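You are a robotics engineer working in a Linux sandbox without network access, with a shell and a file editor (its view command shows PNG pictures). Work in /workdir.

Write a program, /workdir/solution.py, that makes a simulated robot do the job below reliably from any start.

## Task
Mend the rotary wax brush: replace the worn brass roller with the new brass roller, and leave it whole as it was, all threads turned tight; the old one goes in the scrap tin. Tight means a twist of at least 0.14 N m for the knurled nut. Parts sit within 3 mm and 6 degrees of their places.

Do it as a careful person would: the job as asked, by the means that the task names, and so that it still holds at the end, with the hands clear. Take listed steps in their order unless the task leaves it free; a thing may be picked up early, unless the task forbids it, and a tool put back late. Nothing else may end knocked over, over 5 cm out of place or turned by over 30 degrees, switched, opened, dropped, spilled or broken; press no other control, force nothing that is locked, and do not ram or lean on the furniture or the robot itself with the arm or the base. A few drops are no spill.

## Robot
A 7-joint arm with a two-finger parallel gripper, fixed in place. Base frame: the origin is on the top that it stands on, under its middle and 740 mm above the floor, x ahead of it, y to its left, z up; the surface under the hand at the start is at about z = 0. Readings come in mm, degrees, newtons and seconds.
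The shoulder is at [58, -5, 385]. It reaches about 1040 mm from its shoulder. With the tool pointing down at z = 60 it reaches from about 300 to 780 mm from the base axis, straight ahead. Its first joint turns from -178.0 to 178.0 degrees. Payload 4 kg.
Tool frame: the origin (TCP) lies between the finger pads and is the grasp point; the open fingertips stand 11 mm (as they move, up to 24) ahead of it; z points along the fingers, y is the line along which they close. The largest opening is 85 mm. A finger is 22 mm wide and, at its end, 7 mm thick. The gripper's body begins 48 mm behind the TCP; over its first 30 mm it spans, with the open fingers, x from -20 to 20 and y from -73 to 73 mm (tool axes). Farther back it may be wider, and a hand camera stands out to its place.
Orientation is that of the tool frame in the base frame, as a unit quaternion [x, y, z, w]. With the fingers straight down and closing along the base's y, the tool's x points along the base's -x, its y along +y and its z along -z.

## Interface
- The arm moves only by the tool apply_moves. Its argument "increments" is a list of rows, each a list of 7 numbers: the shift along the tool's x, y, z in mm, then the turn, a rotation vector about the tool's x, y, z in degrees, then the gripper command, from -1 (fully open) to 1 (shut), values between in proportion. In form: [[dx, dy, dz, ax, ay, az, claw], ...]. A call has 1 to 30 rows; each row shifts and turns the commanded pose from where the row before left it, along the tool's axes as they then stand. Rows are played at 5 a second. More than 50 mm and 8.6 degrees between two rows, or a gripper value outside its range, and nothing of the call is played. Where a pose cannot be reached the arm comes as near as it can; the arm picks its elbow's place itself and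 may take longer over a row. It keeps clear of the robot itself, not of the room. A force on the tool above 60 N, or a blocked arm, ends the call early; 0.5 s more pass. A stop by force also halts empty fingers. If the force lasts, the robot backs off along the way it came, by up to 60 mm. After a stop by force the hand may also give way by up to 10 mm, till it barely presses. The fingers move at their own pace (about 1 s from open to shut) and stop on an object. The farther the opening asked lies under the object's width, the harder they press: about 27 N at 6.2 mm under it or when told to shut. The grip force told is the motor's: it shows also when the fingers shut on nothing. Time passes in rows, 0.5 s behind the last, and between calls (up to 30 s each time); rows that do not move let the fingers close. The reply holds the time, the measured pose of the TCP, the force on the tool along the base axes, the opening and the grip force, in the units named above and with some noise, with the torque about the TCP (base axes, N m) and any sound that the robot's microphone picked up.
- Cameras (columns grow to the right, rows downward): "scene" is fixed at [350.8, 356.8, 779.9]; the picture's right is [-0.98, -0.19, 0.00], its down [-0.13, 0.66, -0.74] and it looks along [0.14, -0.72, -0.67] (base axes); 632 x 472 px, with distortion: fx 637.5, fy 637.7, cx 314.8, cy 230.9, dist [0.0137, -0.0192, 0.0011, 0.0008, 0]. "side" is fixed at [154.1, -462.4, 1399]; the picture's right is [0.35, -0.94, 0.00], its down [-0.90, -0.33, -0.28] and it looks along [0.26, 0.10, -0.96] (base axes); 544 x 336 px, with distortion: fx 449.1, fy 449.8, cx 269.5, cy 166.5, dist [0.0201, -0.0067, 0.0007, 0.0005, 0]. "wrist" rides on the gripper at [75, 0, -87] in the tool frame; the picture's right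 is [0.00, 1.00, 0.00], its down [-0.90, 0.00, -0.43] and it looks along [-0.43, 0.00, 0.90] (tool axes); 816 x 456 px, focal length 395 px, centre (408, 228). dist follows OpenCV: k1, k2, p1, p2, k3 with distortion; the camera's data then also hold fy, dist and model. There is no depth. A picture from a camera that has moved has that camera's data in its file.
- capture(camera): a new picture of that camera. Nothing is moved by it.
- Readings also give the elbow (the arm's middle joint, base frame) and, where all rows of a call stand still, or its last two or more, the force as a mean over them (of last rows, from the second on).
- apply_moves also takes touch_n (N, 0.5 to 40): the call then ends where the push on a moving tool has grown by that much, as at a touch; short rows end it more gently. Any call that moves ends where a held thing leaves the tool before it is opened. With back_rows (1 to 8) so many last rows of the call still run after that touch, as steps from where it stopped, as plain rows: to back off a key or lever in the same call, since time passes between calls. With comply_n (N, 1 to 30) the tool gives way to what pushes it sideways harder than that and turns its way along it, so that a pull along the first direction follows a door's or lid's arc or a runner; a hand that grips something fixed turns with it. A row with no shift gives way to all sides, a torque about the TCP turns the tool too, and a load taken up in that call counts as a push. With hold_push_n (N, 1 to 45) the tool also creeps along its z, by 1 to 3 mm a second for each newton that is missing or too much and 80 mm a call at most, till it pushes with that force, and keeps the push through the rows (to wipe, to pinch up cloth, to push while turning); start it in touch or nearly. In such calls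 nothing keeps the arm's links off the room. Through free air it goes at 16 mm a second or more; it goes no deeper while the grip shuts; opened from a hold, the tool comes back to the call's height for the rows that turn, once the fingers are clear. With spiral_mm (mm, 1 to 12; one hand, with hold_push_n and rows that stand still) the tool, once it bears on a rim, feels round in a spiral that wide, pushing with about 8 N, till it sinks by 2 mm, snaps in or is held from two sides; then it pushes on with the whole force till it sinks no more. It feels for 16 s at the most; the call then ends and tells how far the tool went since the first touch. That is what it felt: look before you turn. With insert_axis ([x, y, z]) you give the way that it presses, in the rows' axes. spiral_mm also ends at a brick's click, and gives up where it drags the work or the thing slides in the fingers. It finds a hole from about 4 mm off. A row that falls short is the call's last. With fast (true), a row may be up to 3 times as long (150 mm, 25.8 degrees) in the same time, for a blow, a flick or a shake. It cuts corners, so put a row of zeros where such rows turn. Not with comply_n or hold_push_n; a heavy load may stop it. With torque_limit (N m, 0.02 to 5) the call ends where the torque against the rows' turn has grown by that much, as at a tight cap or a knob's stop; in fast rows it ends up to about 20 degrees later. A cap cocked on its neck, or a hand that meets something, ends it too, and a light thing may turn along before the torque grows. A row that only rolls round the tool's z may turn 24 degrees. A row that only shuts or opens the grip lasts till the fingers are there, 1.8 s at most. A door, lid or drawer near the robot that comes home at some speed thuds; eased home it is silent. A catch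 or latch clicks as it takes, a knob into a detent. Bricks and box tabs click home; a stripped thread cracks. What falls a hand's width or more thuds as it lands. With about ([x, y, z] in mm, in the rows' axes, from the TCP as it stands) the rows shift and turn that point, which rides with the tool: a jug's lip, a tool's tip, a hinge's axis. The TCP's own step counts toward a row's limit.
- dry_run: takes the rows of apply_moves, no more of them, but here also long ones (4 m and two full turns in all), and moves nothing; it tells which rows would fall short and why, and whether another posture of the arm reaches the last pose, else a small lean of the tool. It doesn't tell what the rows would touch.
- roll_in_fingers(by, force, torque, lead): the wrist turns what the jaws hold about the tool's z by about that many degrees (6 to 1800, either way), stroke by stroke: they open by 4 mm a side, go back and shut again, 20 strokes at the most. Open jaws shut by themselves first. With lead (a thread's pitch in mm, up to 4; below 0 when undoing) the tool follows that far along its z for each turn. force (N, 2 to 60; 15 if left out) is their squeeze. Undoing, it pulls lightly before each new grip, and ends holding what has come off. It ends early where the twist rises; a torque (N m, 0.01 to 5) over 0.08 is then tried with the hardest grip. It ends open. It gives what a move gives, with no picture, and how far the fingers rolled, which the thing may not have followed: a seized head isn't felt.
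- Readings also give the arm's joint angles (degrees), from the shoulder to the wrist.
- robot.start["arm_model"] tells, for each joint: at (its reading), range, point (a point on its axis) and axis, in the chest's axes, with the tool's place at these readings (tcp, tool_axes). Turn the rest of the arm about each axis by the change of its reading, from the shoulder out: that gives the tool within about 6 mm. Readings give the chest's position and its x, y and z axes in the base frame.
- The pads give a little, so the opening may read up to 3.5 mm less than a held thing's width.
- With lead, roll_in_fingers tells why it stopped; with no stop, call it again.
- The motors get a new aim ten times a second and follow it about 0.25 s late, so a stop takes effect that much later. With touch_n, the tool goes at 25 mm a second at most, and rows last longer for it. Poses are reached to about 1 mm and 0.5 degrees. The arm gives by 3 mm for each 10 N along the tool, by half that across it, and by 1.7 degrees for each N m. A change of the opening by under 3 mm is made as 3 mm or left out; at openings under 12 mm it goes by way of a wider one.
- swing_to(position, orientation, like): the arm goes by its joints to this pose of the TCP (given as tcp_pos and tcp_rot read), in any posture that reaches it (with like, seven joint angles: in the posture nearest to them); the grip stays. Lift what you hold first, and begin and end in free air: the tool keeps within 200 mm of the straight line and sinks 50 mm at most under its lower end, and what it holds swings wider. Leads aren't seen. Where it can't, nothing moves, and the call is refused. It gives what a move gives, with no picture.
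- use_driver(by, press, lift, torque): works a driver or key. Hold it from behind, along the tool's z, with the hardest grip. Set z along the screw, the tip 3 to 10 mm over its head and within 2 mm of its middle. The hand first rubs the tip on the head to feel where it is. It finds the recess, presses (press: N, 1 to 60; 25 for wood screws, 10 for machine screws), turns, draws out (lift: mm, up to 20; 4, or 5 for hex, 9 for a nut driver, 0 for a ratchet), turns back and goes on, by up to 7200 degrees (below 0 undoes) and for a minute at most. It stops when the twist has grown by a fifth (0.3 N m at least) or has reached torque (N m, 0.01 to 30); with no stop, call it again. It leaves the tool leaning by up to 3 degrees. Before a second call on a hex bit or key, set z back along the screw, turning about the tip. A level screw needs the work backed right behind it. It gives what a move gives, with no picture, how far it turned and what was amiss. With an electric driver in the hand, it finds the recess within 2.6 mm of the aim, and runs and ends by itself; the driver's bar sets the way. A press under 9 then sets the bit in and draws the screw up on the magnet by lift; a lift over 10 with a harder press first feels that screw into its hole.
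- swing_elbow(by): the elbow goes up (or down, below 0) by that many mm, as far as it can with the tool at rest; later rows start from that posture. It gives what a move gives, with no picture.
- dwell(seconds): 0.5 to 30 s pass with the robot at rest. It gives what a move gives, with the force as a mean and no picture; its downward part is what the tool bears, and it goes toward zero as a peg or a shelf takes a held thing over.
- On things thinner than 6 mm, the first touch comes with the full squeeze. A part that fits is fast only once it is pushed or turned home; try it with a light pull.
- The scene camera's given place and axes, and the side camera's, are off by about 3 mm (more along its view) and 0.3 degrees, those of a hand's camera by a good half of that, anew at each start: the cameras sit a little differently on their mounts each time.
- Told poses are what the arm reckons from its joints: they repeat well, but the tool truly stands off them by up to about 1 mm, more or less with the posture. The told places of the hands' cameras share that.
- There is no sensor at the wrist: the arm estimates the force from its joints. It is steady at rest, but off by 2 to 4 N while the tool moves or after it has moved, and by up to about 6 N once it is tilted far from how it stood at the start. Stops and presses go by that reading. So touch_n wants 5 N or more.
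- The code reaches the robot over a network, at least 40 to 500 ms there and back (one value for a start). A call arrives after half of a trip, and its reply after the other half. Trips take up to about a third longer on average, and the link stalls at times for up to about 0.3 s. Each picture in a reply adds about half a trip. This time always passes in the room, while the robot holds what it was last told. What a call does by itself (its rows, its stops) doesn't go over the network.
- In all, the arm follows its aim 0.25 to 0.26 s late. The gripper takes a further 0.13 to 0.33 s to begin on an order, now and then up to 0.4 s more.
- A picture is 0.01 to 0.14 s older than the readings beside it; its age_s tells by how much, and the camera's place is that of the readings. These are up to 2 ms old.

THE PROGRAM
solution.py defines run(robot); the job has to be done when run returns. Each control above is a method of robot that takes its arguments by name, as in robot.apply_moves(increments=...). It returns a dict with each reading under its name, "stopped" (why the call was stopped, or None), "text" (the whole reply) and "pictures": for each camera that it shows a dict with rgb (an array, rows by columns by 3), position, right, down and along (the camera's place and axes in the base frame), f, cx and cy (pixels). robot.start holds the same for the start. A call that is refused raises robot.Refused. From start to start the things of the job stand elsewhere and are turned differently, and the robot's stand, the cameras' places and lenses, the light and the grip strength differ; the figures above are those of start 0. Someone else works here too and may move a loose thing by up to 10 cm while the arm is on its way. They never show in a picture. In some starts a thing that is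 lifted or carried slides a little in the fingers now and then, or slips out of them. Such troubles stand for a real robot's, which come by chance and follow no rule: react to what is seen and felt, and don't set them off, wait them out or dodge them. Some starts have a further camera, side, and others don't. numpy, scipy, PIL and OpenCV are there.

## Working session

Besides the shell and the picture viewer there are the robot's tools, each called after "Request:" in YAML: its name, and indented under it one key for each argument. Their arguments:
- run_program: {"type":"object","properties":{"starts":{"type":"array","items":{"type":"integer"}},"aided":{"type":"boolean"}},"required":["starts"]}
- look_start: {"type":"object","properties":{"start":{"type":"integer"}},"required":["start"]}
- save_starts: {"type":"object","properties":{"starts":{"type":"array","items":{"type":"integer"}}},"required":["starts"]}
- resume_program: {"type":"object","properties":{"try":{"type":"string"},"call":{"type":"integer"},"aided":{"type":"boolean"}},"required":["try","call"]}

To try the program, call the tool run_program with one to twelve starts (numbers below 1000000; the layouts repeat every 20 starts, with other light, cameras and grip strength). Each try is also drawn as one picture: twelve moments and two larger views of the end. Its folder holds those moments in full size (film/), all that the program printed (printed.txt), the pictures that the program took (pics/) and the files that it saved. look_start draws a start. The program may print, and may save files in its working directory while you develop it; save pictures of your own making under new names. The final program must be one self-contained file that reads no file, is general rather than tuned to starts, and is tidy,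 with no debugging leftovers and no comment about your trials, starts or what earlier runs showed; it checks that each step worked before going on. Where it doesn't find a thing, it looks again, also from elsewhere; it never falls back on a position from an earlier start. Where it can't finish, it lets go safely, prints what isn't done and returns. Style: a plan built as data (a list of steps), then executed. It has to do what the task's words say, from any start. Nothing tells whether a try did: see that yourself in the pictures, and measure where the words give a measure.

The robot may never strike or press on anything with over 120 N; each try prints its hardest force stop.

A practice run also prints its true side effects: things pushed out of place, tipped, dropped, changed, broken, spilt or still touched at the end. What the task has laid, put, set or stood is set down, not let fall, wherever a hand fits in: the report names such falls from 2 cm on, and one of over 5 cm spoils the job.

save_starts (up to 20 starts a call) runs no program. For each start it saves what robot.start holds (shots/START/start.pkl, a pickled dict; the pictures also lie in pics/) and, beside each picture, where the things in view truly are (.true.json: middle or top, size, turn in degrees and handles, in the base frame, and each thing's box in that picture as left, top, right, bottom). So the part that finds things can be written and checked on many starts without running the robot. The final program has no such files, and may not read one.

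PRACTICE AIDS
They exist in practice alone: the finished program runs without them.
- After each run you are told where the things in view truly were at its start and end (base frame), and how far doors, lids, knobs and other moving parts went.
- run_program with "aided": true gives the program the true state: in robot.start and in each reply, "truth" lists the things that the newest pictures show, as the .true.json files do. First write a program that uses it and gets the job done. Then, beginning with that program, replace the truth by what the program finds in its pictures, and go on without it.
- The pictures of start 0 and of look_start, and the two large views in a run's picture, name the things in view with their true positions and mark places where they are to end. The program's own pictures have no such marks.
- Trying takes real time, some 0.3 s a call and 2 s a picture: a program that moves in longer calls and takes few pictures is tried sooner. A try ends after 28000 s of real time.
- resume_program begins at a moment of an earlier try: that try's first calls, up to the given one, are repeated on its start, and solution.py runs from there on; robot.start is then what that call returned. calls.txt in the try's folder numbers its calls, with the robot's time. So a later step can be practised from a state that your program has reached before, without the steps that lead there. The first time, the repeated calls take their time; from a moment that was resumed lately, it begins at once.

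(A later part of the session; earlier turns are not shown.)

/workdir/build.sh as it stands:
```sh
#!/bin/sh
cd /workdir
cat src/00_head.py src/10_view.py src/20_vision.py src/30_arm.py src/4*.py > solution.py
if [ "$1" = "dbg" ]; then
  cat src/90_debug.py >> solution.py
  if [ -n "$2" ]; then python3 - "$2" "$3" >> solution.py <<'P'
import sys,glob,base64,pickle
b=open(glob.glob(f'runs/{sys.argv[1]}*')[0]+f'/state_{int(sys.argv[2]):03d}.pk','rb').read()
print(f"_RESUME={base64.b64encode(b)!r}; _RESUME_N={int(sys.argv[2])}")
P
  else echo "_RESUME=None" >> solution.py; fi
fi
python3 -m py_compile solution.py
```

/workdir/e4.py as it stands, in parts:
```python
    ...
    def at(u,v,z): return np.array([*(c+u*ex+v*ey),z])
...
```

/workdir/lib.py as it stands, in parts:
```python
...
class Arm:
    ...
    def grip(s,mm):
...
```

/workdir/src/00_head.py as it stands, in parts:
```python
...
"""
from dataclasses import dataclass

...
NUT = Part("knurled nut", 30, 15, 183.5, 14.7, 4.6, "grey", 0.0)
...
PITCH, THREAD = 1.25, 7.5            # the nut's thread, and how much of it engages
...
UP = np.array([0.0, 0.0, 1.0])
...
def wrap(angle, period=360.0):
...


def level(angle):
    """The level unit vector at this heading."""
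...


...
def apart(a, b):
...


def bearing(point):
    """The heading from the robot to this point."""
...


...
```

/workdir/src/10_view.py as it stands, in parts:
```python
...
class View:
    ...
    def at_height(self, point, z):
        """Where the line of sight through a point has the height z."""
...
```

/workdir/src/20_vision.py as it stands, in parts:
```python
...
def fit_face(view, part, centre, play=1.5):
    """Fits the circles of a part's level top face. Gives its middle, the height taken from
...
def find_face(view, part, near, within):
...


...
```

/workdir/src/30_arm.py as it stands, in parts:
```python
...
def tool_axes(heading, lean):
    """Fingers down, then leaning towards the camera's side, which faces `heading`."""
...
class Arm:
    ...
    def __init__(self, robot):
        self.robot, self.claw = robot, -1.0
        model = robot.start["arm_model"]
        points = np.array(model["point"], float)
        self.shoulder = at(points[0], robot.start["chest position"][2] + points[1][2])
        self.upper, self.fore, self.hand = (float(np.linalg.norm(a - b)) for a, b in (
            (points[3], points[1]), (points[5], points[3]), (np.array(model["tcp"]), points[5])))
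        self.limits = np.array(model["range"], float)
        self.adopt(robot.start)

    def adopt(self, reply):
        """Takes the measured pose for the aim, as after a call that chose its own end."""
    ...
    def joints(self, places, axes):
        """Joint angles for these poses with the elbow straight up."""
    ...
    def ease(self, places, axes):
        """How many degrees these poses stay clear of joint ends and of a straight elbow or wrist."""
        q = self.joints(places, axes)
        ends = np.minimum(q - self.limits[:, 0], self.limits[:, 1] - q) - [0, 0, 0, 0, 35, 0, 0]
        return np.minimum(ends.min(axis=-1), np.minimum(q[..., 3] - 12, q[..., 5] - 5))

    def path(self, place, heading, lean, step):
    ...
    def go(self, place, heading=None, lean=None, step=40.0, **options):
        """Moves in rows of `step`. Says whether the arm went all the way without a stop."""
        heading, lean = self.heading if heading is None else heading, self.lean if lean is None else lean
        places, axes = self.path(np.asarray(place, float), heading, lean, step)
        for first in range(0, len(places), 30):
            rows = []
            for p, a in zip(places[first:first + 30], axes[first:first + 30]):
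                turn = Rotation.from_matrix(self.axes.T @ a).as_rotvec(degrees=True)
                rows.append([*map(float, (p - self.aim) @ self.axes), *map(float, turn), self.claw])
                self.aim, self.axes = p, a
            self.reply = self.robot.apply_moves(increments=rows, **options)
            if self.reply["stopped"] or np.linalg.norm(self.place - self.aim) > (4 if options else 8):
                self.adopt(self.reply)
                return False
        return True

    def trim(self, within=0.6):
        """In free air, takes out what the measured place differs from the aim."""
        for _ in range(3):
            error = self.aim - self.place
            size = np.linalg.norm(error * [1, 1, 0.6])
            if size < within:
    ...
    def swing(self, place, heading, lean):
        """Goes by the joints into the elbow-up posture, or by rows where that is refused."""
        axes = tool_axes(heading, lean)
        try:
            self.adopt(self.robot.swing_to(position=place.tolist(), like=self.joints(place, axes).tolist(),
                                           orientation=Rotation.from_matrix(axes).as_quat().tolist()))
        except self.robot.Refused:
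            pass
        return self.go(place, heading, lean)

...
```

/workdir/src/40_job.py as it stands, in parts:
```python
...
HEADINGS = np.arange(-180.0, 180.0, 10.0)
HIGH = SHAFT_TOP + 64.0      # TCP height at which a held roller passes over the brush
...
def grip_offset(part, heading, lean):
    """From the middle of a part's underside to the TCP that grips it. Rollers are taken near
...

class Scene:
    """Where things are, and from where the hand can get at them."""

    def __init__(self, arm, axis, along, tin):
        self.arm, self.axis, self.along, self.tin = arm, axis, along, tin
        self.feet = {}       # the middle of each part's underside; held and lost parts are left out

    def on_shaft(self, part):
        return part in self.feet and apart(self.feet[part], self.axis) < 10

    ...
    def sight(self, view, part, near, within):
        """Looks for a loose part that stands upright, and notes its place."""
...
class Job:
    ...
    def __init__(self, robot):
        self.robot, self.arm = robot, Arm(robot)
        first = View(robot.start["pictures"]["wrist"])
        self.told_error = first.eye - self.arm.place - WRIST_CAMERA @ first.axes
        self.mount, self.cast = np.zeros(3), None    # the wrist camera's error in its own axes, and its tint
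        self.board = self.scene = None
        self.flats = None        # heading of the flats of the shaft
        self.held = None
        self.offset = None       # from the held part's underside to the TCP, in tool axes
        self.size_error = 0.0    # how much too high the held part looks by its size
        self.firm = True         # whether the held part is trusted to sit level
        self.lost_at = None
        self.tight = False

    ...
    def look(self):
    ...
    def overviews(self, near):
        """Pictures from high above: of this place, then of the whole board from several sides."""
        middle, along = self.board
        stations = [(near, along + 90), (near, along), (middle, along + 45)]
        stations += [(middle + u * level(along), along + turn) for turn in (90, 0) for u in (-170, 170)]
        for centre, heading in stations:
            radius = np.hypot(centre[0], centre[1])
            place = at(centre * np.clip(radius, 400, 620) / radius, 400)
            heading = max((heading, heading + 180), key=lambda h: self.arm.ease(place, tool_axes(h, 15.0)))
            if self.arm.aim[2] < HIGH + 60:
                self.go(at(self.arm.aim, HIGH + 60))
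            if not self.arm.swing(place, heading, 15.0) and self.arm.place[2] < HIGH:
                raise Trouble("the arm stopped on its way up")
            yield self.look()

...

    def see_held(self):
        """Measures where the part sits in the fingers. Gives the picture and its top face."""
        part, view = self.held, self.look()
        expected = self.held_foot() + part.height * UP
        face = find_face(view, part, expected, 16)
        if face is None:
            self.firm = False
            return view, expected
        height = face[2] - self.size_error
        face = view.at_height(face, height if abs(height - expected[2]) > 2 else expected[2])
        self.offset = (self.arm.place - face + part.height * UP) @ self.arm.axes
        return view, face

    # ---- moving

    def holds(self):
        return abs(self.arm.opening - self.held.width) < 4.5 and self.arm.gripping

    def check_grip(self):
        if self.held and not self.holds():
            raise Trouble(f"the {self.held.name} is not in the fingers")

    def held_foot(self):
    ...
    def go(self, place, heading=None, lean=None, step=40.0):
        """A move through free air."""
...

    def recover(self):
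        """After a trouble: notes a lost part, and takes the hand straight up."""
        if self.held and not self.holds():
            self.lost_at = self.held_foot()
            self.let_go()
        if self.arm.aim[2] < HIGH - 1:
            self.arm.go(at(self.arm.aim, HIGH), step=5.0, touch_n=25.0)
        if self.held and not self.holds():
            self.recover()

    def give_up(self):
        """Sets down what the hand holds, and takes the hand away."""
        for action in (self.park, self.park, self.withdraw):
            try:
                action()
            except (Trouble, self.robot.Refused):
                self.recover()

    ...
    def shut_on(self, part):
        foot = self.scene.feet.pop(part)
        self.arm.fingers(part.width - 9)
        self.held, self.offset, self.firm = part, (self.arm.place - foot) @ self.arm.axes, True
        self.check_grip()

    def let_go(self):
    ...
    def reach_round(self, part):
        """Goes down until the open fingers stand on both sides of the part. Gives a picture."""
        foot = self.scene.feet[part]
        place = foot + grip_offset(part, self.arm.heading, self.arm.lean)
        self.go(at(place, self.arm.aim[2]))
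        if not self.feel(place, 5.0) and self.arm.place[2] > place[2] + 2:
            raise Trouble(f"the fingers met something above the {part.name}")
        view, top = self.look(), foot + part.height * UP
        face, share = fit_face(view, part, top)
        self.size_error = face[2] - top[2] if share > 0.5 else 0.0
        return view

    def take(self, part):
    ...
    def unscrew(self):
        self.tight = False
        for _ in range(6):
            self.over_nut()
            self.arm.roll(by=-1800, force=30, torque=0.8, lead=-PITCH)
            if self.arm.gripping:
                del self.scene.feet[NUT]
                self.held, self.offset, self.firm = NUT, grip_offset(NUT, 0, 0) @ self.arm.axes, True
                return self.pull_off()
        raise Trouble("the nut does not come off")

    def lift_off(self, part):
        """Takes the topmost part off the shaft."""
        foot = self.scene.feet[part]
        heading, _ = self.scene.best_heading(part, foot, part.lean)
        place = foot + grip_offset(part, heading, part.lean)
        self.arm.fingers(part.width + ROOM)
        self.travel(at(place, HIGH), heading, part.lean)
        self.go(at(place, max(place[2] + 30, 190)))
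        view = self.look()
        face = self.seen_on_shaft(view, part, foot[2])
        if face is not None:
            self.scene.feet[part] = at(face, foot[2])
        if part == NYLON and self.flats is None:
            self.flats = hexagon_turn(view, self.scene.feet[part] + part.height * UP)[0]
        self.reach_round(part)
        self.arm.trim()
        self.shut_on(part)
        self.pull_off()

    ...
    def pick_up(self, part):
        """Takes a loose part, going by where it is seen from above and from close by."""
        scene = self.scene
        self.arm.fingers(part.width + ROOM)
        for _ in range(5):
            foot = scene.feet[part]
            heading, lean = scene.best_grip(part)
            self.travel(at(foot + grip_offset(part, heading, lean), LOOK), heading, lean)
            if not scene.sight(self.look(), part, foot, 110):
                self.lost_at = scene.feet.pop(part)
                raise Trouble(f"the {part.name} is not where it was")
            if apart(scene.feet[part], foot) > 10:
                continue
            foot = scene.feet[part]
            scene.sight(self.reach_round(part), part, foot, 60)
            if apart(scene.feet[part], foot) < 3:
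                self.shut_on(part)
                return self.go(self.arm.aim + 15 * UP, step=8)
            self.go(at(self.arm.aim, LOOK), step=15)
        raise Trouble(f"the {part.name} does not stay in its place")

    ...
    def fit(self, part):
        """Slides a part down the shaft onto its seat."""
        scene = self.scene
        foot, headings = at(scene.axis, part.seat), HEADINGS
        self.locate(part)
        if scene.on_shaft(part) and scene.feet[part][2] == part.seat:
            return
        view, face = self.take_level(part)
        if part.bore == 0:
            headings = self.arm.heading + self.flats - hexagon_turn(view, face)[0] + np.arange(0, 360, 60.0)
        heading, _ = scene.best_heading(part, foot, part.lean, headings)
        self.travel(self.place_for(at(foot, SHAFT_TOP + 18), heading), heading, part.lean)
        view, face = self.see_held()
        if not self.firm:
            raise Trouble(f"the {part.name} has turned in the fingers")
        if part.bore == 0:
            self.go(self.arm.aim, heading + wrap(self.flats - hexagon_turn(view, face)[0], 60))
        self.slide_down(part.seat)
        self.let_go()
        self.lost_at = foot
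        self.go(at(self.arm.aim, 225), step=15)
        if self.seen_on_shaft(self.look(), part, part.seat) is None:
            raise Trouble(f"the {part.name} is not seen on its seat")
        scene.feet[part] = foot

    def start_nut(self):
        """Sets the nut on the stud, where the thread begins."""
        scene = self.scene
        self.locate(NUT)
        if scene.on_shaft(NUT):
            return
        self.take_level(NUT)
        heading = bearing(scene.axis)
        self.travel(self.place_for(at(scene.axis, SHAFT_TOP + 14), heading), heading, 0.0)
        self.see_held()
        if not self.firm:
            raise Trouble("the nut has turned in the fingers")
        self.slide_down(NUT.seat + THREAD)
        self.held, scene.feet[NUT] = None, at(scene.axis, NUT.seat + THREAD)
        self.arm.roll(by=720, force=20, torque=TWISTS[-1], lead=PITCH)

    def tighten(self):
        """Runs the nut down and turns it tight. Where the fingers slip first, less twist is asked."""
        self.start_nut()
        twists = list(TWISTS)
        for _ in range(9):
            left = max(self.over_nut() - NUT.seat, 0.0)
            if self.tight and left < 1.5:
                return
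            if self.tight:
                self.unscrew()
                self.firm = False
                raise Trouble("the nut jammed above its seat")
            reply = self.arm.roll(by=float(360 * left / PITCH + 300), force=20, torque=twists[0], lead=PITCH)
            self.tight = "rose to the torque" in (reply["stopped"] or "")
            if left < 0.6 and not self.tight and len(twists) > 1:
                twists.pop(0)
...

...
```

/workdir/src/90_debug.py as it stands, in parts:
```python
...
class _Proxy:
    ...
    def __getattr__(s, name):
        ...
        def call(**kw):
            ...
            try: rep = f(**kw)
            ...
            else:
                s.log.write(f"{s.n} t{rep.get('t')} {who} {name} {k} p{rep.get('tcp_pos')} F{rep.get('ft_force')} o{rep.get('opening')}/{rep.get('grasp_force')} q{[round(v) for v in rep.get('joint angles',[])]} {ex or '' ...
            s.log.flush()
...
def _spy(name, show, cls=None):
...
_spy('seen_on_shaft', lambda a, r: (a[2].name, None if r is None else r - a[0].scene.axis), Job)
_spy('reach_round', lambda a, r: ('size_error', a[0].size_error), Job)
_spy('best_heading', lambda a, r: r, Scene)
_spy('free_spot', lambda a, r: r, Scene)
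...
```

View /workdir/runs/013_start8/film.png

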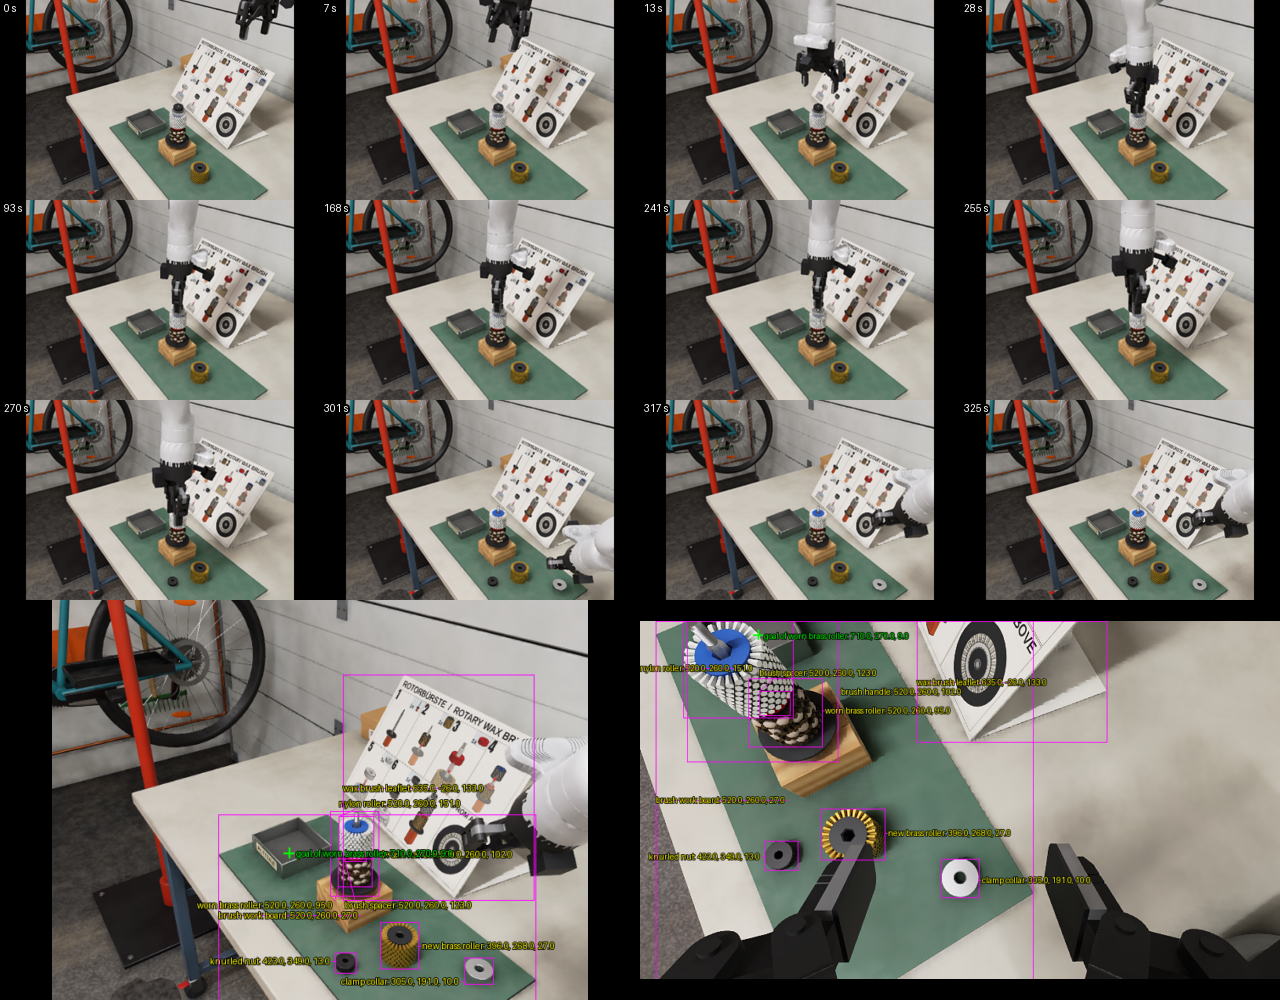

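```bash
cd /workdir && python3 - <<'E'
def sub(s,a,b):
    assert s.count(a)==1,(s.count(a),a); return s.replace(a,b)
p='src/30_arm.py'; s=open(p).read()
s=sub(s,'''        self.limits = np.array(model["range"], float)
''','''        self.limits = np.array(model["range"], float)
        self.missed = []         # poses that proved to be out of reach
        self.cramped = False     # whether the posture has just kept the arm from a pose
''')
s=sub(s,'''        """How many degrees these poses stay clear of joint ends and of a straight elbow or wrist."""
        q = self.joints(places, axes)
        ends = np.minimum(q - self.limits[:, 0], self.limits[:, 1] - q) - [0, 0, 0, 0, 35, 0, 0]
        return np.minimum(ends.min(axis=-1), np.minimum(q[..., 3] - 12, q[..., 5] - 5))
''','''        """How many degrees these poses stay clear of joint ends, and of a straight shoulder, elbow or wrist."""
        q = self.joints(places, axes)
        ends = np.minimum(q - self.limits[:, 0], self.limits[:, 1] - q) - [0, 0, 0, 0, 35, 0, 0]
        ease = np.minimum(ends.min(axis=-1), (q[..., 1::2] - [0, 12, 5]).min(axis=-1))
        for place, pose in self.missed:
            alike = (np.linalg.norm((places - place)[..., :2], axis=-1) < 40) & ((axes * pose).sum(axis=(-1, -2)) > 2.8)
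            ease = np.where(alike, np.minimum(ease, 2.0), ease)
        return ease

    def raise_elbow(self):
        """Rows let the elbow wander sideways; this brings it back to the top."""
        top = self.shoulder[2] + self.upper * np.cos(np.radians(self.joints(self.aim, self.axes)[1]))
        if top - self.reply["elbow"][2] > 20:
            self.reply = self.robot.swing_elbow(by=float(top - self.reply["elbow"][2]))
''')
s=sub(s,'''        for first in range(0, len(places), 30):
            rows = []
            for p, a in zip(places[first:first + 30], axes[first:first + 30]):
''','''        far = not options and (apart(place, self.aim) > 60 or abs(wrap(heading - self.heading)) > 20)
        for part in np.array_split(np.arange(len(places)), np.ceil(len(places) / (9 if far else 30))):
            rows = []
            for p, a in zip(places[part], axes[part]):
''')
s=sub(s,'''                self.adopt(self.reply)
                return False
        return True
''','''                self.adopt(self.reply)
                if not self.reply["stopped"] and not options:
                    self.cramped = True
                    self.missed.append((places[-1], axes[-1]))
                return False
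            if far:
                self.raise_elbow()
        return True
''')
s=sub(s,'''        except self.robot.Refused:
            pass
''','''            self.cramped = False
        except self.robot.Refused:
            pass
''')
open(p,'w').write(s)

p='src/40_job.py'; s=open(p).read()
s=sub(s,"by=float(360 * left / PITCH + 300)","by=float(min(360 * left / PITCH + 300, 1800))")
s=sub(s,'''            radius = np.hypot(centre[0], centre[1])
            place = at(centre * np.clip(radius, 400, 620) / radius, 400)
''','''            place = high_over(centre)
''')
s=sub(s,'''class Scene:
''','''def high_over(point):
    """A place for the TCP above everything and in easy reach, as near over this point as may be."""
    return at(level(bearing(point)) * np.clip(np.hypot(point[0], point[1]), 450, 620), 400)


class Scene:
''')
s=sub(s,'''        self.size_error = 0.0    # how much too high the held part looks by its size
''','''        self.gripped = None      # how the held part looked at the grip: its top face in the camera's axes
''')
old=s[s.index('    def see_held'):s.index('    # ---- moving')]
s=s.replace(old,'''    def see_held(self):
        """Measures where the part sits in the fingers, and whether it has slid since the
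        grip. Gives the picture and the part's top face."""
        part, view = self.held, self.look()
        expected = self.held_foot() + part.height * UP
        face = find_face(view, part, expected, 16)
        if face is None:
            self.firm = False
            return view, expected
        seen = view.axes @ (face - view.eye)
        if self.gripped is None:
            self.gripped = (seen, np.linalg.norm(view.at_height(face, expected[2]) - view.eye) / np.linalg.norm(seen))
        before, scale = self.gripped
        sunk = seen[2] - before[2]
        if abs(sunk) > 2.5 or np.linalg.norm(seen * before[2] / seen[2] - before) > 0.9:
            self.firm = False
        face = view.eye + (face - view.eye) * scale * (1.0 if abs(sunk) > 2.5 else before[2] / seen[2])
        self.offset = (self.arm.place - face + part.height * UP) @ self.arm.axes
        return view, face

''')
s=sub(s,"self.gripped = None      # how the held part looked at the grip: its top face in the camera's axes","self.gripped = None      # its top face at the grip, in the camera's axes, and a scale for such sightings")
old=s[s.index('    def recover'):s.index('    def give_up')]
s=s.replace(old,'''    def note_loss(self):
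        if self.held and not self.holds():
            self.lost_at = self.held_foot()
            self.let_go()

    def recover(self):
        """After a trouble: notes a lost part, takes the hand straight up and unwinds a cramped arm."""
        arm = self.arm
        self.note_loss()
        if arm.aim[2] < HIGH - 1:
            arm.go(at(arm.aim, HIGH), step=5.0, touch_n=25.0)
        if arm.cramped and self.board:
            place = high_over(self.board[0])
            arm.raise_elbow()
            if arm.go(at(arm.aim, place[2])) or arm.go(place) or arm.aim[2] > HIGH + 50:
                arm.swing(place, max(HEADINGS, key=lambda h: arm.ease(place, tool_axes(h, arm.lean))), arm.lean)
            self.firm = False
        self.note_loss()

''')
s=sub(s,'''        self.held, self.offset, self.firm = part, (self.arm.place - foot) @ self.arm.axes, True
        self.check_grip()
''','''        self.now_holds(part, self.arm.place - foot)

    def now_holds(self, part, offset):
        self.held, self.offset, self.gripped, self.firm = part, offset @ self.arm.axes, None, True
        self.check_grip()
        self.see_held()
''')
s=sub(s,'''        """Goes down until the open fingers stand on both sides of the part. Gives a picture."""
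        foot = self.scene.feet[part]
        place = foot + grip_offset(part, self.arm.heading, self.arm.lean)
''','''        """Goes down until the open fingers stand on both sides of the part."""
        place = self.scene.feet[part] + grip_offset(part, self.arm.heading, self.arm.lean)
''')
s=sub(s,'''        view, top = self.look(), foot + part.height * UP
        face, share = fit_face(view, part, top)
        self.size_error = face[2] - top[2] if share > 0.5 else 0.0
        return view
''','')
s=sub(s,'''                self.held, self.offset, self.firm = NUT, grip_offset(NUT, 0, 0) @ self.arm.axes, True
''','''                self.now_holds(NUT, grip_offset(NUT, 0, 0))
''')
s=sub(s,'''            scene.sight(self.reach_round(part), part, foot, 60)
''','''            self.reach_round(part)
            scene.sight(self.look(), part, foot, 110)
''')
s=sub(s,'has turned in the fingers")\n        if','has slid in the fingers")\n        if')
s=sub(s,'the nut has turned in the fingers','the nut has slid in the fingers')
open(p,'w').write(s)
p='src/90_debug.py'; s=open(p).read()
s=sub(s,"_spy('reach_round', lambda a, r: ('size_error', a[0].size_error), Job)\n","_spy('see_held', lambda a, r: (a[0].firm, a[0].gripped and r[0].axes @ (r[1] - r[0].eye) / a[0].gripped[1] - a[0].gripped[0], a[0].gripped and a[0].gripped[1], a[0].arm.axes @ a[0].offset), Job)\n")
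s=sub(s,"q{[round(v) for v in rep.get('joint angles',[])]}","q{[round(v) for v in rep.get('joint angles',[])]} e{rep.get('elbow',[0]*3)[2]}")
open(p,'w').write(s)
E
grep -n "def take_level" -A 12 src/40_job.py; cat truth.py; ls e*.py; sed -n 1,60p e4.py
```

```text
423:    def take_level(self, part):
424-        """Takes a part so that it sits level in a hand that leans as the shaft needs."""
425-        for _ in range(3):
426-            self.take(part)
427-            view, face = self.see_held()
428-            if self.firm and abs(self.arm.lean - part.lean) < 3:
429-                return view, face
430-            self.park()
431-        raise Trouble(f"the {part.name} does not sit level in the fingers")
432-
433-    def slide_down(self, height):
434-        """Lowers the held part over the shaft to this height, wriggling a little where it catches."""
435-        heading, axis = self.arm.heading, self.scene.axis
import json,glob,numpy as np
def truth(s):
    T={}
    for f in sorted(glob.glob(f'/workdir/shots/{s}/pics/*.true.json')):
        for x in json.load(open(f))['things']:
            if 'centre' in x: T[x['name']]=x
            else: T[x['name']+' top']=x
    return T
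if __name__=='__main__':
  for s in range(20):
    T=truth(s); c=np.array(T['knurled nut']['centre'][:2]); a=np.radians(T['knurled nut']['yaw'])
    R=np.array([[np.cos(a),np.sin(a)],[-np.sin(a),np.cos(a)]])
    print(s,c,round(np.linalg.norm(c)),T['knurled nut']['yaw'],'base',np.round(R@-c),{k[:12]:(np.round(R@(np.array(v.get('centre',v.get('top'))[:2])-c)).tolist(),v['yaw']-T['knurled nut']['yaw']) for k,v in T.items() if np.linalg.norm(np.array(v.get('centre',v.get('top'))[:2])-c)>1})
e1.py
e2.py
e3.py
e4.py
ev.py
ev2.py
def tip(w): return 11+np.sqrt(57.5**2-(w/2-5.5)**2)-44
def run(robot):
    A=Arm(robot); A.claw=1-2*70/85
    c=np.array([374.77,-289.91]); a=135
    ex=np.array([np.cos(np.radians(a)),np.sin(np.radians(a))]); ey=np.array([-ex[1],ex[0]])
    def at(u,v,z): return np.array([*(c+u*ex+v*ey),z])
    psi=-135; R=tilted(psi,40)
    A.go(at(0,0,260),R)
    rep=A.sync(robot.swing_to(position=at(0,0,280).tolist(),orientation=Rot.from_matrix(R).as_quat().tolist())); brief(rep)
    cp=at(0,0,280); cR=R.copy()
    def err(tag):
        print(tag,np.round(A.p-cp,2),np.round(Rot.from_matrix(A.R@cR.T).as_rotvec(degrees=True),2),A.last['ft_force'],A.last['moment'],A.last['t'])
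    err('swing')
    def mv(d,n,still=0):
        nonlocal cp
        d=np.array(d,float); cp=cp+d
        A.sync(robot.apply_moves(increments=[[*(cR.T@d/n),0,0,0,A.claw]]*n+[[0]*6+[A.claw]]*still)); err(f'{d} {n} {still}')
    mv([0,0,0],2)
    for d,n in [([50,50,0],2),([-50,-50,0],2),([0,0,-50],2),([0,0,30],5),([0,0,-30],15),([.3,0,0],1),([.3,0,0],1),([.3,0,0],1),([-.3,0,0],1),([-.3,0,0],1),([0,.3,0],1),([0,.3,0],1),([0,-.3,0],1),([0,-.3,0],1),([0,0,5],2),([0,0,-5],2),([0,0,-5],2),([0,0,-5],2)]:
        mv(d,n); mv([0,0,0],3)
    A.shot('t1'); A.shot('t1s','scene'); A.shot('t1d','side')
```

```bash
cd /workdir && python3 - <<'E'
def sub(s,a,b):
    assert s.count(a)==1,(s.count(a),a); return s.replace(a,b)
p='src/30_arm.py'; s=open(p).read()
s=sub(s,'''            self.reply = self.robot.swing_elbow(by=float(top - self.reply["elbow"][2]))
''','''            with suppress(self.robot.Refused):
                self.reply = self.robot.swing_elbow(by=float(top - self.reply["elbow"][2]))
''')
s=sub(s,'''        try:
            self.adopt(self.robot.swing_to(''','''        with suppress(self.robot.Refused):
            self.adopt(self.robot.swing_to(''')
s=sub(s,'''        except self.robot.Refused:
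            pass
''','')
open(p,'w').write(s)
p='src/00_head.py'; s=open(p).read()
s=sub(s,"from dataclasses import","from contextlib import suppress\nfrom dataclasses import")
open(p,'w').write(s)
p='src/90_debug.py'; s=open(p).read()
s=sub(s," e{rep.get('elbow',[0]*3)[2]}"," e{rep.get('elbow',[0]*3)[2]:.0f} a{np.degrees((Rotation.from_quat(rep['tcp_rot']).inv() * Rotation.from_matrix(s.job.arm.axes)).magnitude()):.1f}")
open(p,'w').write(s)
E
./build.sh dbg
```

```text
(no output)
```

Request:
run_program:
  starts: [8,13,14,15,16,17,18,19,24,31,32,26]
  aided: true

```text
start 8: the program ran to its end; ended at 646 s after 268 calls; force stops 0; side effects: rb collar is still touched; picture: runs/014_start8/film.png
truly, at the start (base frame, mm): new brass roller middle [396.0, 268.0, 27.0], turned -95.0 degrees; brush spacer middle [520.0, 260.0, 123.0], turned 180.0 degrees; nylon roller middle [520.0, 260.0, 151.0], turned -180.0 degrees; clamp collar middle [520.0, 260.0, 178.0], turned -180.0 degrees; knurled nut middle [520.0, 260.0, 191.0], turned 180.0 degrees; worn brass roller middle [520.0, 260.0, 95.0], turned 180.0 degrees; scrap tin top [710.0, 270.0, 9.0], turned -180.0 degrees; wax brush leaflet middle [635.0, -26.0, 133.0], turned 172.0 degrees; brush handle middle [520.0, 260.0, 102.0], turned -180.0 degrees
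truly, at the end (base frame, mm): new brass roller middle [520.0, 260.0, 95.0], turned -54.0 degrees; brush spacer middle [520.0, 259.0, 123.0], turned -177.0 degrees; nylon roller middle [520.0, 260.0, 151.0], turned -178.0 degrees; clamp collar middle [305.0, 194.0, 220.0], turned -128.0 degrees; knurled nut middle [424.0, 349.0, 13.0], turned -132.0 degrees; worn brass roller middle [707.0, 270.0, 31.0], turned 151.0 degrees; scrap tin top [710.0, 270.0, 9.0], turned -180.0 degrees; brush handle middle [520.0, 260.0, 102.0], turned -179.0 degrees; brush work board middle [520.0, 260.0, 27.0], turned -180.0 degrees; wax brush leaflet middle [635.0, -26.0, 133.0], turned 172.0 degrees
   call 228 While trying to fit the collar: the arm stopped on its way: out of reach.
   call 233 While trying to fit the collar: the arm stopped on its way: out of reach.
   call 238 While trying to fit the collar: the arm stopped on its way: out of reach.
   call 243 While trying to fit the collar: the arm stopped on its way: out of reach.
   call 248 While trying to fit the collar: the arm stopped on its way: out of reach.
   call 253 While trying to fit the collar: the arm stopped on its way: out of reach.
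Not done: fit the collar; screw the nut on tight; take the hand away.
real 805

start 13: the program ran to its end; ended at 775 s after 297 calls; force stops 0; side effects: none; picture: runs/014_start13/film.png
truly, at the start (base frame, mm): new brass roller middle [377.0, -225.0, 27.0], turned 20.0 degrees; nylon roller middle [481.0, -254.0, 151.0], turned 135.0 degrees; clamp collar middle [481.0, -254.0, 178.0], turned 135.0 degrees; knurled nut middle [481.0, -254.0, 191.0], turned 135.0 degrees; worn brass roller middle [481.0, -254.0, 95.0], turned 135.0 degrees; scrap tin top [622.0, -382.0, 9.0], turned 135.0 degrees; brush handle middle [481.0, -254.0, 102.0], turned 135.0 degrees; wax brush leaflet middle [251.0, -388.0, 133.0], turned 135.0 degrees; brush work board middle [481.0, -254.0, 27.0], turned 135.0 degrees
truly, at the end (base frame, mm): new brass roller middle [481.0, -254.0, 95.0], turned -37.0 degrees; nylon roller middle [481.0, -254.0, 151.0], turned -43.0 degrees; clamp collar middle [481.0, -254.0, 178.0], turned 148.0 degrees; knurled nut middle [481.0, -254.0, 191.0], turned -44.0 degrees; worn brass roller middle [622.0, -380.0, 31.0], turned 106.0 degrees; scrap tin top [622.0, -382.0, 9.0], turned 135.0 degrees; brush handle middle [481.0, -254.0, 102.0], turned 136.0 degrees; brush work board middle [481.0, -254.0, 27.0], turned 135.0 degrees; wax brush leaflet middle [251.0, -388.0, 133.0], turned 135.0 degrees; scrap tin middle [622.0, -382.0, 23.0], turned 135.0 degrees
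The brush is mended, its nut is tight and the worn roller is in the tin.
real 1047

start 14: the program ran to its end; ended at 955 s after 323 calls; force stops 0; side effects: none; picture: runs/014_start14/film.png
truly, at the start (base frame, mm): new brass roller middle [308.0, 378.0, 27.0], turned -78.0 degrees; brush spacer middle [470.0, 310.0, 123.0], turned 180.0 degrees; nylon roller middle [470.0, 310.0, 151.0], turned -180.0 degrees; clamp collar middle [470.0, 310.0, 178.0], turned -180.0 degrees; knurled nut middle [470.0, 310.0, 191.0], turned 180.0 degrees; worn brass roller middle [470.0, 310.0, 95.0], turned 180.0 degrees; scrap tin top [660.0, 320.0, 9.0], turned -180.0 degrees; brush handle middle [470.0, 310.0, 102.0], turned -180.0 degrees; brush work board middle [470.0, 310.0, 27.0], turned -180.0 degrees
truly, at the end (base frame, mm): new brass roller middle [470.0, 310.0, 95.0], turned -58.0 degrees; nylon roller middle [470.0, 310.0, 151.0], turned -117.0 degrees; clamp collar middle [470.0, 310.0, 178.0], turned -38.0 degrees; knurled nut middle [470.0, 310.0, 191.0], turned 55.0 degrees; worn brass roller middle [659.0, 318.0, 31.0], turned 152.0 degrees; scrap tin top [660.0, 320.0, 9.0], turned 180.0 degrees; brush handle middle [470.0, 310.0, 102.0], turned -179.0 degrees; brush work board middle [470.0, 310.0, 27.0], turned 180.0 degrees; scrap tin middle [660.0, 320.0, 23.0], turned 180.0 degrees; wax brush leaflet middle [377.0, 47.0, 133.0], turned 178.0 degrees
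   call 85 While trying to take the nylon roller off: the nylon roller met something on its way down.
The brush is mended, its nut is tight and the worn roller is in the tin.
real 1171

start 15: the program ran to its end; ended at 826 s after 320 calls; force stops 0; side effects: none; picture: runs/014_start15/film.png
truly, at the start (base frame, mm): new brass roller middle [323.0, -81.0, 27.0], turned 110.0 degrees; brush spacer middle [375.0, -290.0, 123.0], turned 135.0 degrees; nylon roller middle [375.0, -290.0, 151.0], turned 135.0 degrees; clamp collar middle [375.0, -290.0, 178.0], turned 135.0 degrees; knurled nut middle [375.0, -290.0, 191.0], turned 135.0 degrees; worn brass roller middle [375.0, -290.0, 95.0], turned 135.0 degrees; scrap tin top [516.0, -417.0, 9.0], turned 135.0 degrees
truly, at the end (base frame, mm): new brass roller middle [375.0, -290.0, 95.0], turned -99.0 degrees; nylon roller middle [375.0, -290.0, 151.0], turned 141.0 degrees; clamp collar middle [375.0, -290.0, 178.0], turned -12.0 degrees; knurled nut middle [375.0, -290.0, 191.0], turned -35.0 degrees; worn brass roller middle [514.0, -419.0, 31.0], turned 96.0 degrees; scrap tin top [516.0, -417.0, 9.0], turned 135.0 degrees; brush handle middle [375.0, -290.0, 102.0], turned 137.0 degrees; brush work board middle [375.0, -290.0, 27.0], turned 135.0 degrees; scrap tin middle [516.0, -417.0, 23.0], turned 135.0 degrees; wax brush leaflet middle [159.0, -549.0, 133.0], turned 151.0 degrees
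The brush is mended, its nut is tight and the worn roller is in the tin.
real 1104

start 16: the program ran to its end; ended at 824 s after 300 calls; force stops 0; side effects: none; picture: runs/014_start16/film.png
truly, at the start (base frame, mm): new brass roller middle [380.0, -75.0, 27.0], turned -169.0 degrees; brush spacer middle [410.0, -254.0, 123.0], turned 135.0 degrees; nylon roller middle [410.0, -254.0, 151.0], turned 135.0 degrees; clamp collar middle [410.0, -254.0, 178.0], turned 135.0 degrees; knurled nut middle [410.0, -254.0, 191.0], turned 135.0 degrees; worn brass roller middle [410.0, -254.0, 95.0], turned 135.0 degrees; scrap tin top [552.0, -382.0, 9.0], turned 135.0 degrees
truly, at the end (base frame, mm): new brass roller middle [410.0, -254.0, 95.0], turned -164.0 degrees; brush spacer middle [411.0, -254.0, 123.0], turned 137.0 degrees; nylon roller middle [410.0, -254.0, 151.0], turned 135.0 degrees; clamp collar middle [411.0, -255.0, 178.0], turned -13.0 degrees; knurled nut middle [410.0, -254.0, 191.0], turned -44.0 degrees; worn brass roller middle [549.0, -381.0, 31.0], turned 96.0 degrees; scrap tin top [552.0, -382.0, 9.0], turned 135.0 degrees; brush handle middle [410.0, -254.0, 102.0], turned 136.0 degrees; brush work board middle [410.0, -254.0, 27.0], turned 135.0 degrees; scrap tin middle [552.0, -382.0, 23.0], turned 135.0 degrees; wax brush leaflet middle [112.0, -389.0, 133.0], turned 153.0 degrees
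   call 257 While trying to screw the nut on tight: the nut has slid in the fingers.
The brush is mended, its nut is tight and the worn roller is in the tin.
real 1100

start 17: the program ran to its end; ended at 809 s after 299 calls; force stops 0; side effects: none; picture: runs/014_start17/film.png
truly, at the start (base frame, mm): new brass roller middle [34.0, -264.0, 27.0], turned -85.0 degrees; brush spacer middle [60.0, -520.0, 123.0], turned 90.0 degrees; nylon roller middle [60.0, -520.0, 151.0], turned 90.0 degrees; clamp collar middle [60.0, -520.0, 178.0], turned 90.0 degrees; knurled nut middle [60.0, -520.0, 191.0], turned 90.0 degrees; worn brass roller middle [60.0, -520.0, 95.0], turned 90.0 degrees; scrap tin top [70.0, -710.0, 9.0], turned 90.0 degrees; wax brush leaflet middle [-230.0, -462.0, 133.0], turned 77.0 degrees
truly, at the end (base frame, mm): new brass roller middle [60.0, -520.0, 95.0], turned -91.0 degrees; brush spacer middle [60.0, -520.0, 123.0], turned 126.0 degrees; nylon roller middle [60.0, -520.0, 151.0], turned -29.0 degrees; clamp collar middle [60.0, -520.0, 178.0], turned 93.0 degrees; knurled nut middle [60.0, -520.0, 191.0], turned -90.0 degrees; worn brass roller middle [69.0, -707.0, 31.0], turned 51.0 degrees; scrap tin top [70.0, -710.0, 9.0], turned 90.0 degrees; brush handle middle [60.0, -520.0, 102.0], turned 91.0 degrees; brush work board middle [60.0, -520.0, 27.0], turned 90.0 degrees; scrap tin middle [70.0, -710.0, 23.0], turned 90.0 degrees; wax brush leaflet middle [-230.0, -462.0, 133.0], turned 77.0 degrees
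The brush is mended, its nut is tight and the worn roller is in the tin.
real 1019

start 18: the program ran to its end; ended at 860 s after 292 calls; force stops 0; side effects: none; picture: runs/014_start18/film.png
truly, at the start (base frame, mm): new brass roller middle [409.0, -112.0, 27.0], turned -32.0 degrees; nylon roller middle [481.0, -254.0, 151.0], turned 135.0 degrees; clamp collar middle [481.0, -254.0, 178.0], turned 135.0 degrees; knurled nut middle [481.0, -254.0, 191.0], turned 135.0 degrees; worn brass roller middle [481.0, -254.0, 95.0], turned 135.0 degrees; scrap tin top [622.0, -382.0, 9.0], turned 135.0 degrees
truly, at the end (base frame, mm): new brass roller middle [481.0, -254.0, 95.0], turned -41.0 degrees; nylon roller middle [481.0, -254.0, 151.0], turned 137.0 degrees; clamp collar middle [481.0, -254.0, 178.0], turned -12.0 degrees; knurled nut middle [481.0, -254.0, 191.0], turned -44.0 degrees; worn brass roller middle [622.0, -381.0, 31.0], turned 107.0 degrees; scrap tin top [622.0, -382.0, 9.0], turned 135.0 degrees; brush handle middle [481.0, -254.0, 102.0], turned 136.0 degrees; brush work board middle [481.0, -254.0, 27.0], turned 135.0 degrees; scrap tin middle [622.0, -382.0, 23.0], turned 135.0 degrees; wax brush leaflet middle [214.0, -374.0, 133.0], turned 137.0 degrees
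The brush is mended, its nut is tight and the worn roller is in the tin.
real 1117

start 19: the program ran to its end; ended at 780 s after 278 calls; force stops 0; side effects: none; picture: runs/014_start19/film.png
truly, at the start (base frame, mm): new brass roller middle [231.0, -187.0, 27.0], turned -12.0 degrees; nylon roller middle [375.0, -219.0, 151.0], turned 135.0 degrees; clamp collar middle [375.0, -219.0, 178.0], turned 135.0 degrees; knurled nut middle [375.0, -219.0, 191.0], turned 135.0 degrees; worn brass roller middle [375.0, -219.0, 95.0], turned 135.0 degrees; scrap tin top [516.0, -346.0, 9.0], turned 135.0 degrees; wax brush leaflet middle [184.0, -483.0, 133.0], turned 145.0 degrees; brush handle middle [375.0, -219.0, 102.0], turned 135.0 degrees
truly, at the end (base frame, mm): new brass roller middle [375.0, -219.0, 95.0], turned -45.0 degrees; nylon roller middle [375.0, -219.0, 151.0], turned -44.0 degrees; clamp collar middle [375.0, -219.0, 178.0], turned 147.0 degrees; knurled nut middle [375.0, -219.0, 191.0], turned -49.0 degrees; worn brass roller middle [519.0, -346.0, 31.0], turned 75.0 degrees; scrap tin top [516.0, -346.0, 9.0], turned 135.0 degrees; brush handle middle [375.0, -219.0, 102.0], turned 135.0 degrees; brush work board middle [375.0, -219.0, 27.0], turned 135.0 degrees; scrap tin middle [516.0, -346.0, 23.0], turned 135.0 degrees; wax brush leaflet middle [184.0, -483.0, 133.0], turned 145.0 degrees
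The brush is mended, its nut is tight and the worn roller is in the tin.
real 1092

start 24: the program ran to its end; ended at 795 s after 275 calls; force stops 0; side effects: none; picture: runs/014_start24/film.png
truly, at the start (base frame, mm): new brass roller middle [352.0, -242.0, 27.0], turned -9.0 degrees; brush spacer middle [481.0, -254.0, 123.0], turned 135.0 degrees; nylon roller middle [481.0, -254.0, 151.0], turned 135.0 degrees; clamp collar middle [481.0, -254.0, 178.0], turned 135.0 degrees; knurled nut middle [481.0, -254.0, 191.0], turned 135.0 degrees; worn brass roller middle [481.0, -254.0, 95.0], turned 135.0 degrees; scrap tin top [622.0, -382.0, 9.0], turned 135.0 degrees; brush handle middle [481.0, -254.0, 102.0], turned 135.0 degrees
truly, at the end (base frame, mm): new brass roller middle [481.0, -254.0, 95.0], turned -44.0 degrees; brush spacer middle [481.0, -254.0, 123.0], turned 158.0 degrees; nylon roller middle [481.0, -254.0, 151.0], turned -43.0 degrees; clamp collar middle [481.0, -254.0, 178.0], turned 161.0 degrees; knurled nut middle [481.0, -254.0, 191.0], turned -43.0 degrees; worn brass roller middle [623.0, -379.0, 31.0], turned 107.0 degrees; scrap tin top [622.0, -382.0, 9.0], turned 135.0 degrees; brush handle middle [481.0, -254.0, 102.0], turned 137.0 degrees; brush work board middle [481.0, -254.0, 27.0], turned 135.0 degrees; scrap tin middle [622.0, -382.0, 23.0], turned 135.0 degrees; wax brush leaflet middle [295.0, -501.0, 133.0], turned 151.0 degrees
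   call 104 While trying to take the spacer off: the spacer is not in the fingers.
The brush is mended, its nut is tight and the worn roller is in the tin.
real 1065

start 31: the program ran to its end; ended at 779 s after 280 calls; force stops 0; side effects: none; picture: runs/014_start31/film.png
truly, at the start (base frame, mm): new brass roller middle [320.0, -112.0, 27.0], turned -53.0 degrees; brush spacer middle [481.0, -184.0, 123.0], turned 135.0 degrees; nylon roller middle [481.0, -184.0, 151.0], turned 135.0 degrees; clamp collar middle [481.0, -184.0, 178.0], turned 135.0 degrees; knurled nut middle [481.0, -184.0, 191.0], turned 135.0 degrees; worn brass roller middle [481.0, -184.0, 95.0], turned 135.0 degrees; scrap tin top [622.0, -311.0, 9.0], turned 135.0 degrees; brush handle middle [481.0, -184.0, 102.0], turned 135.0 degrees; wax brush leaflet middle [277.0, -413.0, 133.0], turned 136.0 degrees; brush work board middle [481.0, -184.0, 27.0], turned 135.0 degrees
truly, at the end (base frame, mm): new brass roller middle [481.0, -184.0, 95.0], turned -44.0 degrees; brush spacer middle [481.0, -183.0, 123.0], turned -65.0 degrees; nylon roller middle [481.0, -184.0, 151.0], turned 137.0 degrees; clamp collar middle [481.0, -184.0, 178.0], turned 141.0 degrees; knurled nut middle [481.0, -184.0, 191.0], turned -37.0 degrees; worn brass roller middle [622.0, -310.0, 31.0], turned 96.0 degrees; scrap tin top [622.0, -311.0, 9.0], turned 135.0 degrees; brush handle middle [481.0, -184.0, 102.0], turned 136.0 degrees; brush work board middle [481.0, -184.0, 27.0], turned 135.0 degrees; scrap tin middle [622.0, -311.0, 23.0], turned 135.0 degrees; wax brush leaflet middle [277.0, -413.0, 133.0], turned 136.0 degrees
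The brush is mended, its nut is tight and the worn roller is in the tin.
real 1042

start 32: the program ran to its end; ended at 824 s after 309 calls; force stops 0; side effects: none; picture: runs/014_start32/film.png
truly, at the start (base frame, mm): new brass roller middle [112.0, -240.0, 27.0], turned 109.0 degrees; nylon roller middle [10.0, -420.0, 151.0], turned 90.0 degrees; clamp collar middle [10.0, -420.0, 178.0], turned 90.0 degrees; knurled nut middle [10.0, -420.0, 191.0], turned 90.0 degrees; worn brass roller middle [10.0, -420.0, 95.0], turned 90.0 degrees; scrap tin top [20.0, -610.0, 9.0], turned 90.0 degrees; brush handle middle [10.0, -420.0, 102.0], turned 90.0 degrees; brush work board middle [10.0, -420.0, 27.0], turned 90.0 degrees; scrap tin middle [20.0, -610.0, 23.0], turned 90.0 degrees; wax brush leaflet middle [-276.0, -331.0, 133.0], turned 82.0 degrees
truly, at the end (base frame, mm): new brass roller middle [10.0, -420.0, 95.0], turned 96.0 degrees; nylon roller middle [10.0, -420.0, 151.0], turned 91.0 degrees; clamp collar middle [10.0, -420.0, 178.0], turned -68.0 degrees; knurled nut middle [10.0, -420.0, 191.0], turned -83.0 degrees; worn brass roller middle [20.0, -611.0, 31.0], turned 141.0 degrees; scrap tin top [20.0, -610.0, 9.0], turned 90.0 degrees; brush handle middle [10.0, -420.0, 102.0], turned 92.0 degrees; brush work board middle [10.0, -420.0, 27.0], turned 90.0 degrees; scrap tin middle [20.0, -610.0, 23.0], turned 90.0 degrees; wax brush leaflet middle [-276.0, -331.0, 133.0], turned 82.0 degrees
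The brush is mended, its nut is tight and the worn roller is in the tin.
real 1091

start 26: the program ran to its end; ended at 860 s after 321 calls; force stops 0; side effects: none; picture: runs/014_start26/film.png
truly, at the start (base frame, mm): new brass roller middle [310.0, -141.0, 27.0], turned 145.0 degrees; brush spacer middle [375.0, -290.0, 123.0], turned 135.0 degrees; nylon roller middle [375.0, -290.0, 151.0], turned 135.0 degrees; clamp collar middle [375.0, -290.0, 178.0], turned 135.0 degrees; knurled nut middle [375.0, -290.0, 191.0], turned 135.0 degrees; worn brass roller middle [375.0, -290.0, 95.0], turned 135.0 degrees; scrap tin top [516.0, -417.0, 9.0], turned 135.0 degrees; wax brush leaflet middle [258.0, -579.0, 133.0], turned 144.0 degrees
truly, at the end (base frame, mm): new brass roller middle [375.0, -290.0, 95.0], turned -43.0 degrees; brush spacer middle [375.0, -289.0, 123.0], turned 139.0 degrees; nylon roller middle [375.0, -290.0, 151.0], turned 139.0 degrees; clamp collar middle [375.0, -290.0, 178.0], turned -13.0 degrees; knurled nut middle [375.0, -290.0, 191.0], turned -49.0 degrees; worn brass roller middle [514.0, -418.0, 31.0], turned 95.0 degrees; scrap tin top [516.0, -417.0, 9.0], turned 135.0 degrees; brush handle middle [375.0, -290.0, 102.0], turned 137.0 degrees; brush work board middle [375.0, -290.0, 27.0], turned 135.0 degrees; scrap tin middle [516.0, -417.0, 23.0], turned 135.0 degrees; wax brush leaflet middle [258.0, -579.0, 133.0], turned 144.0 degrees
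The brush is mended, its nut is tight and the worn roller is in the tin.
real 1133
```

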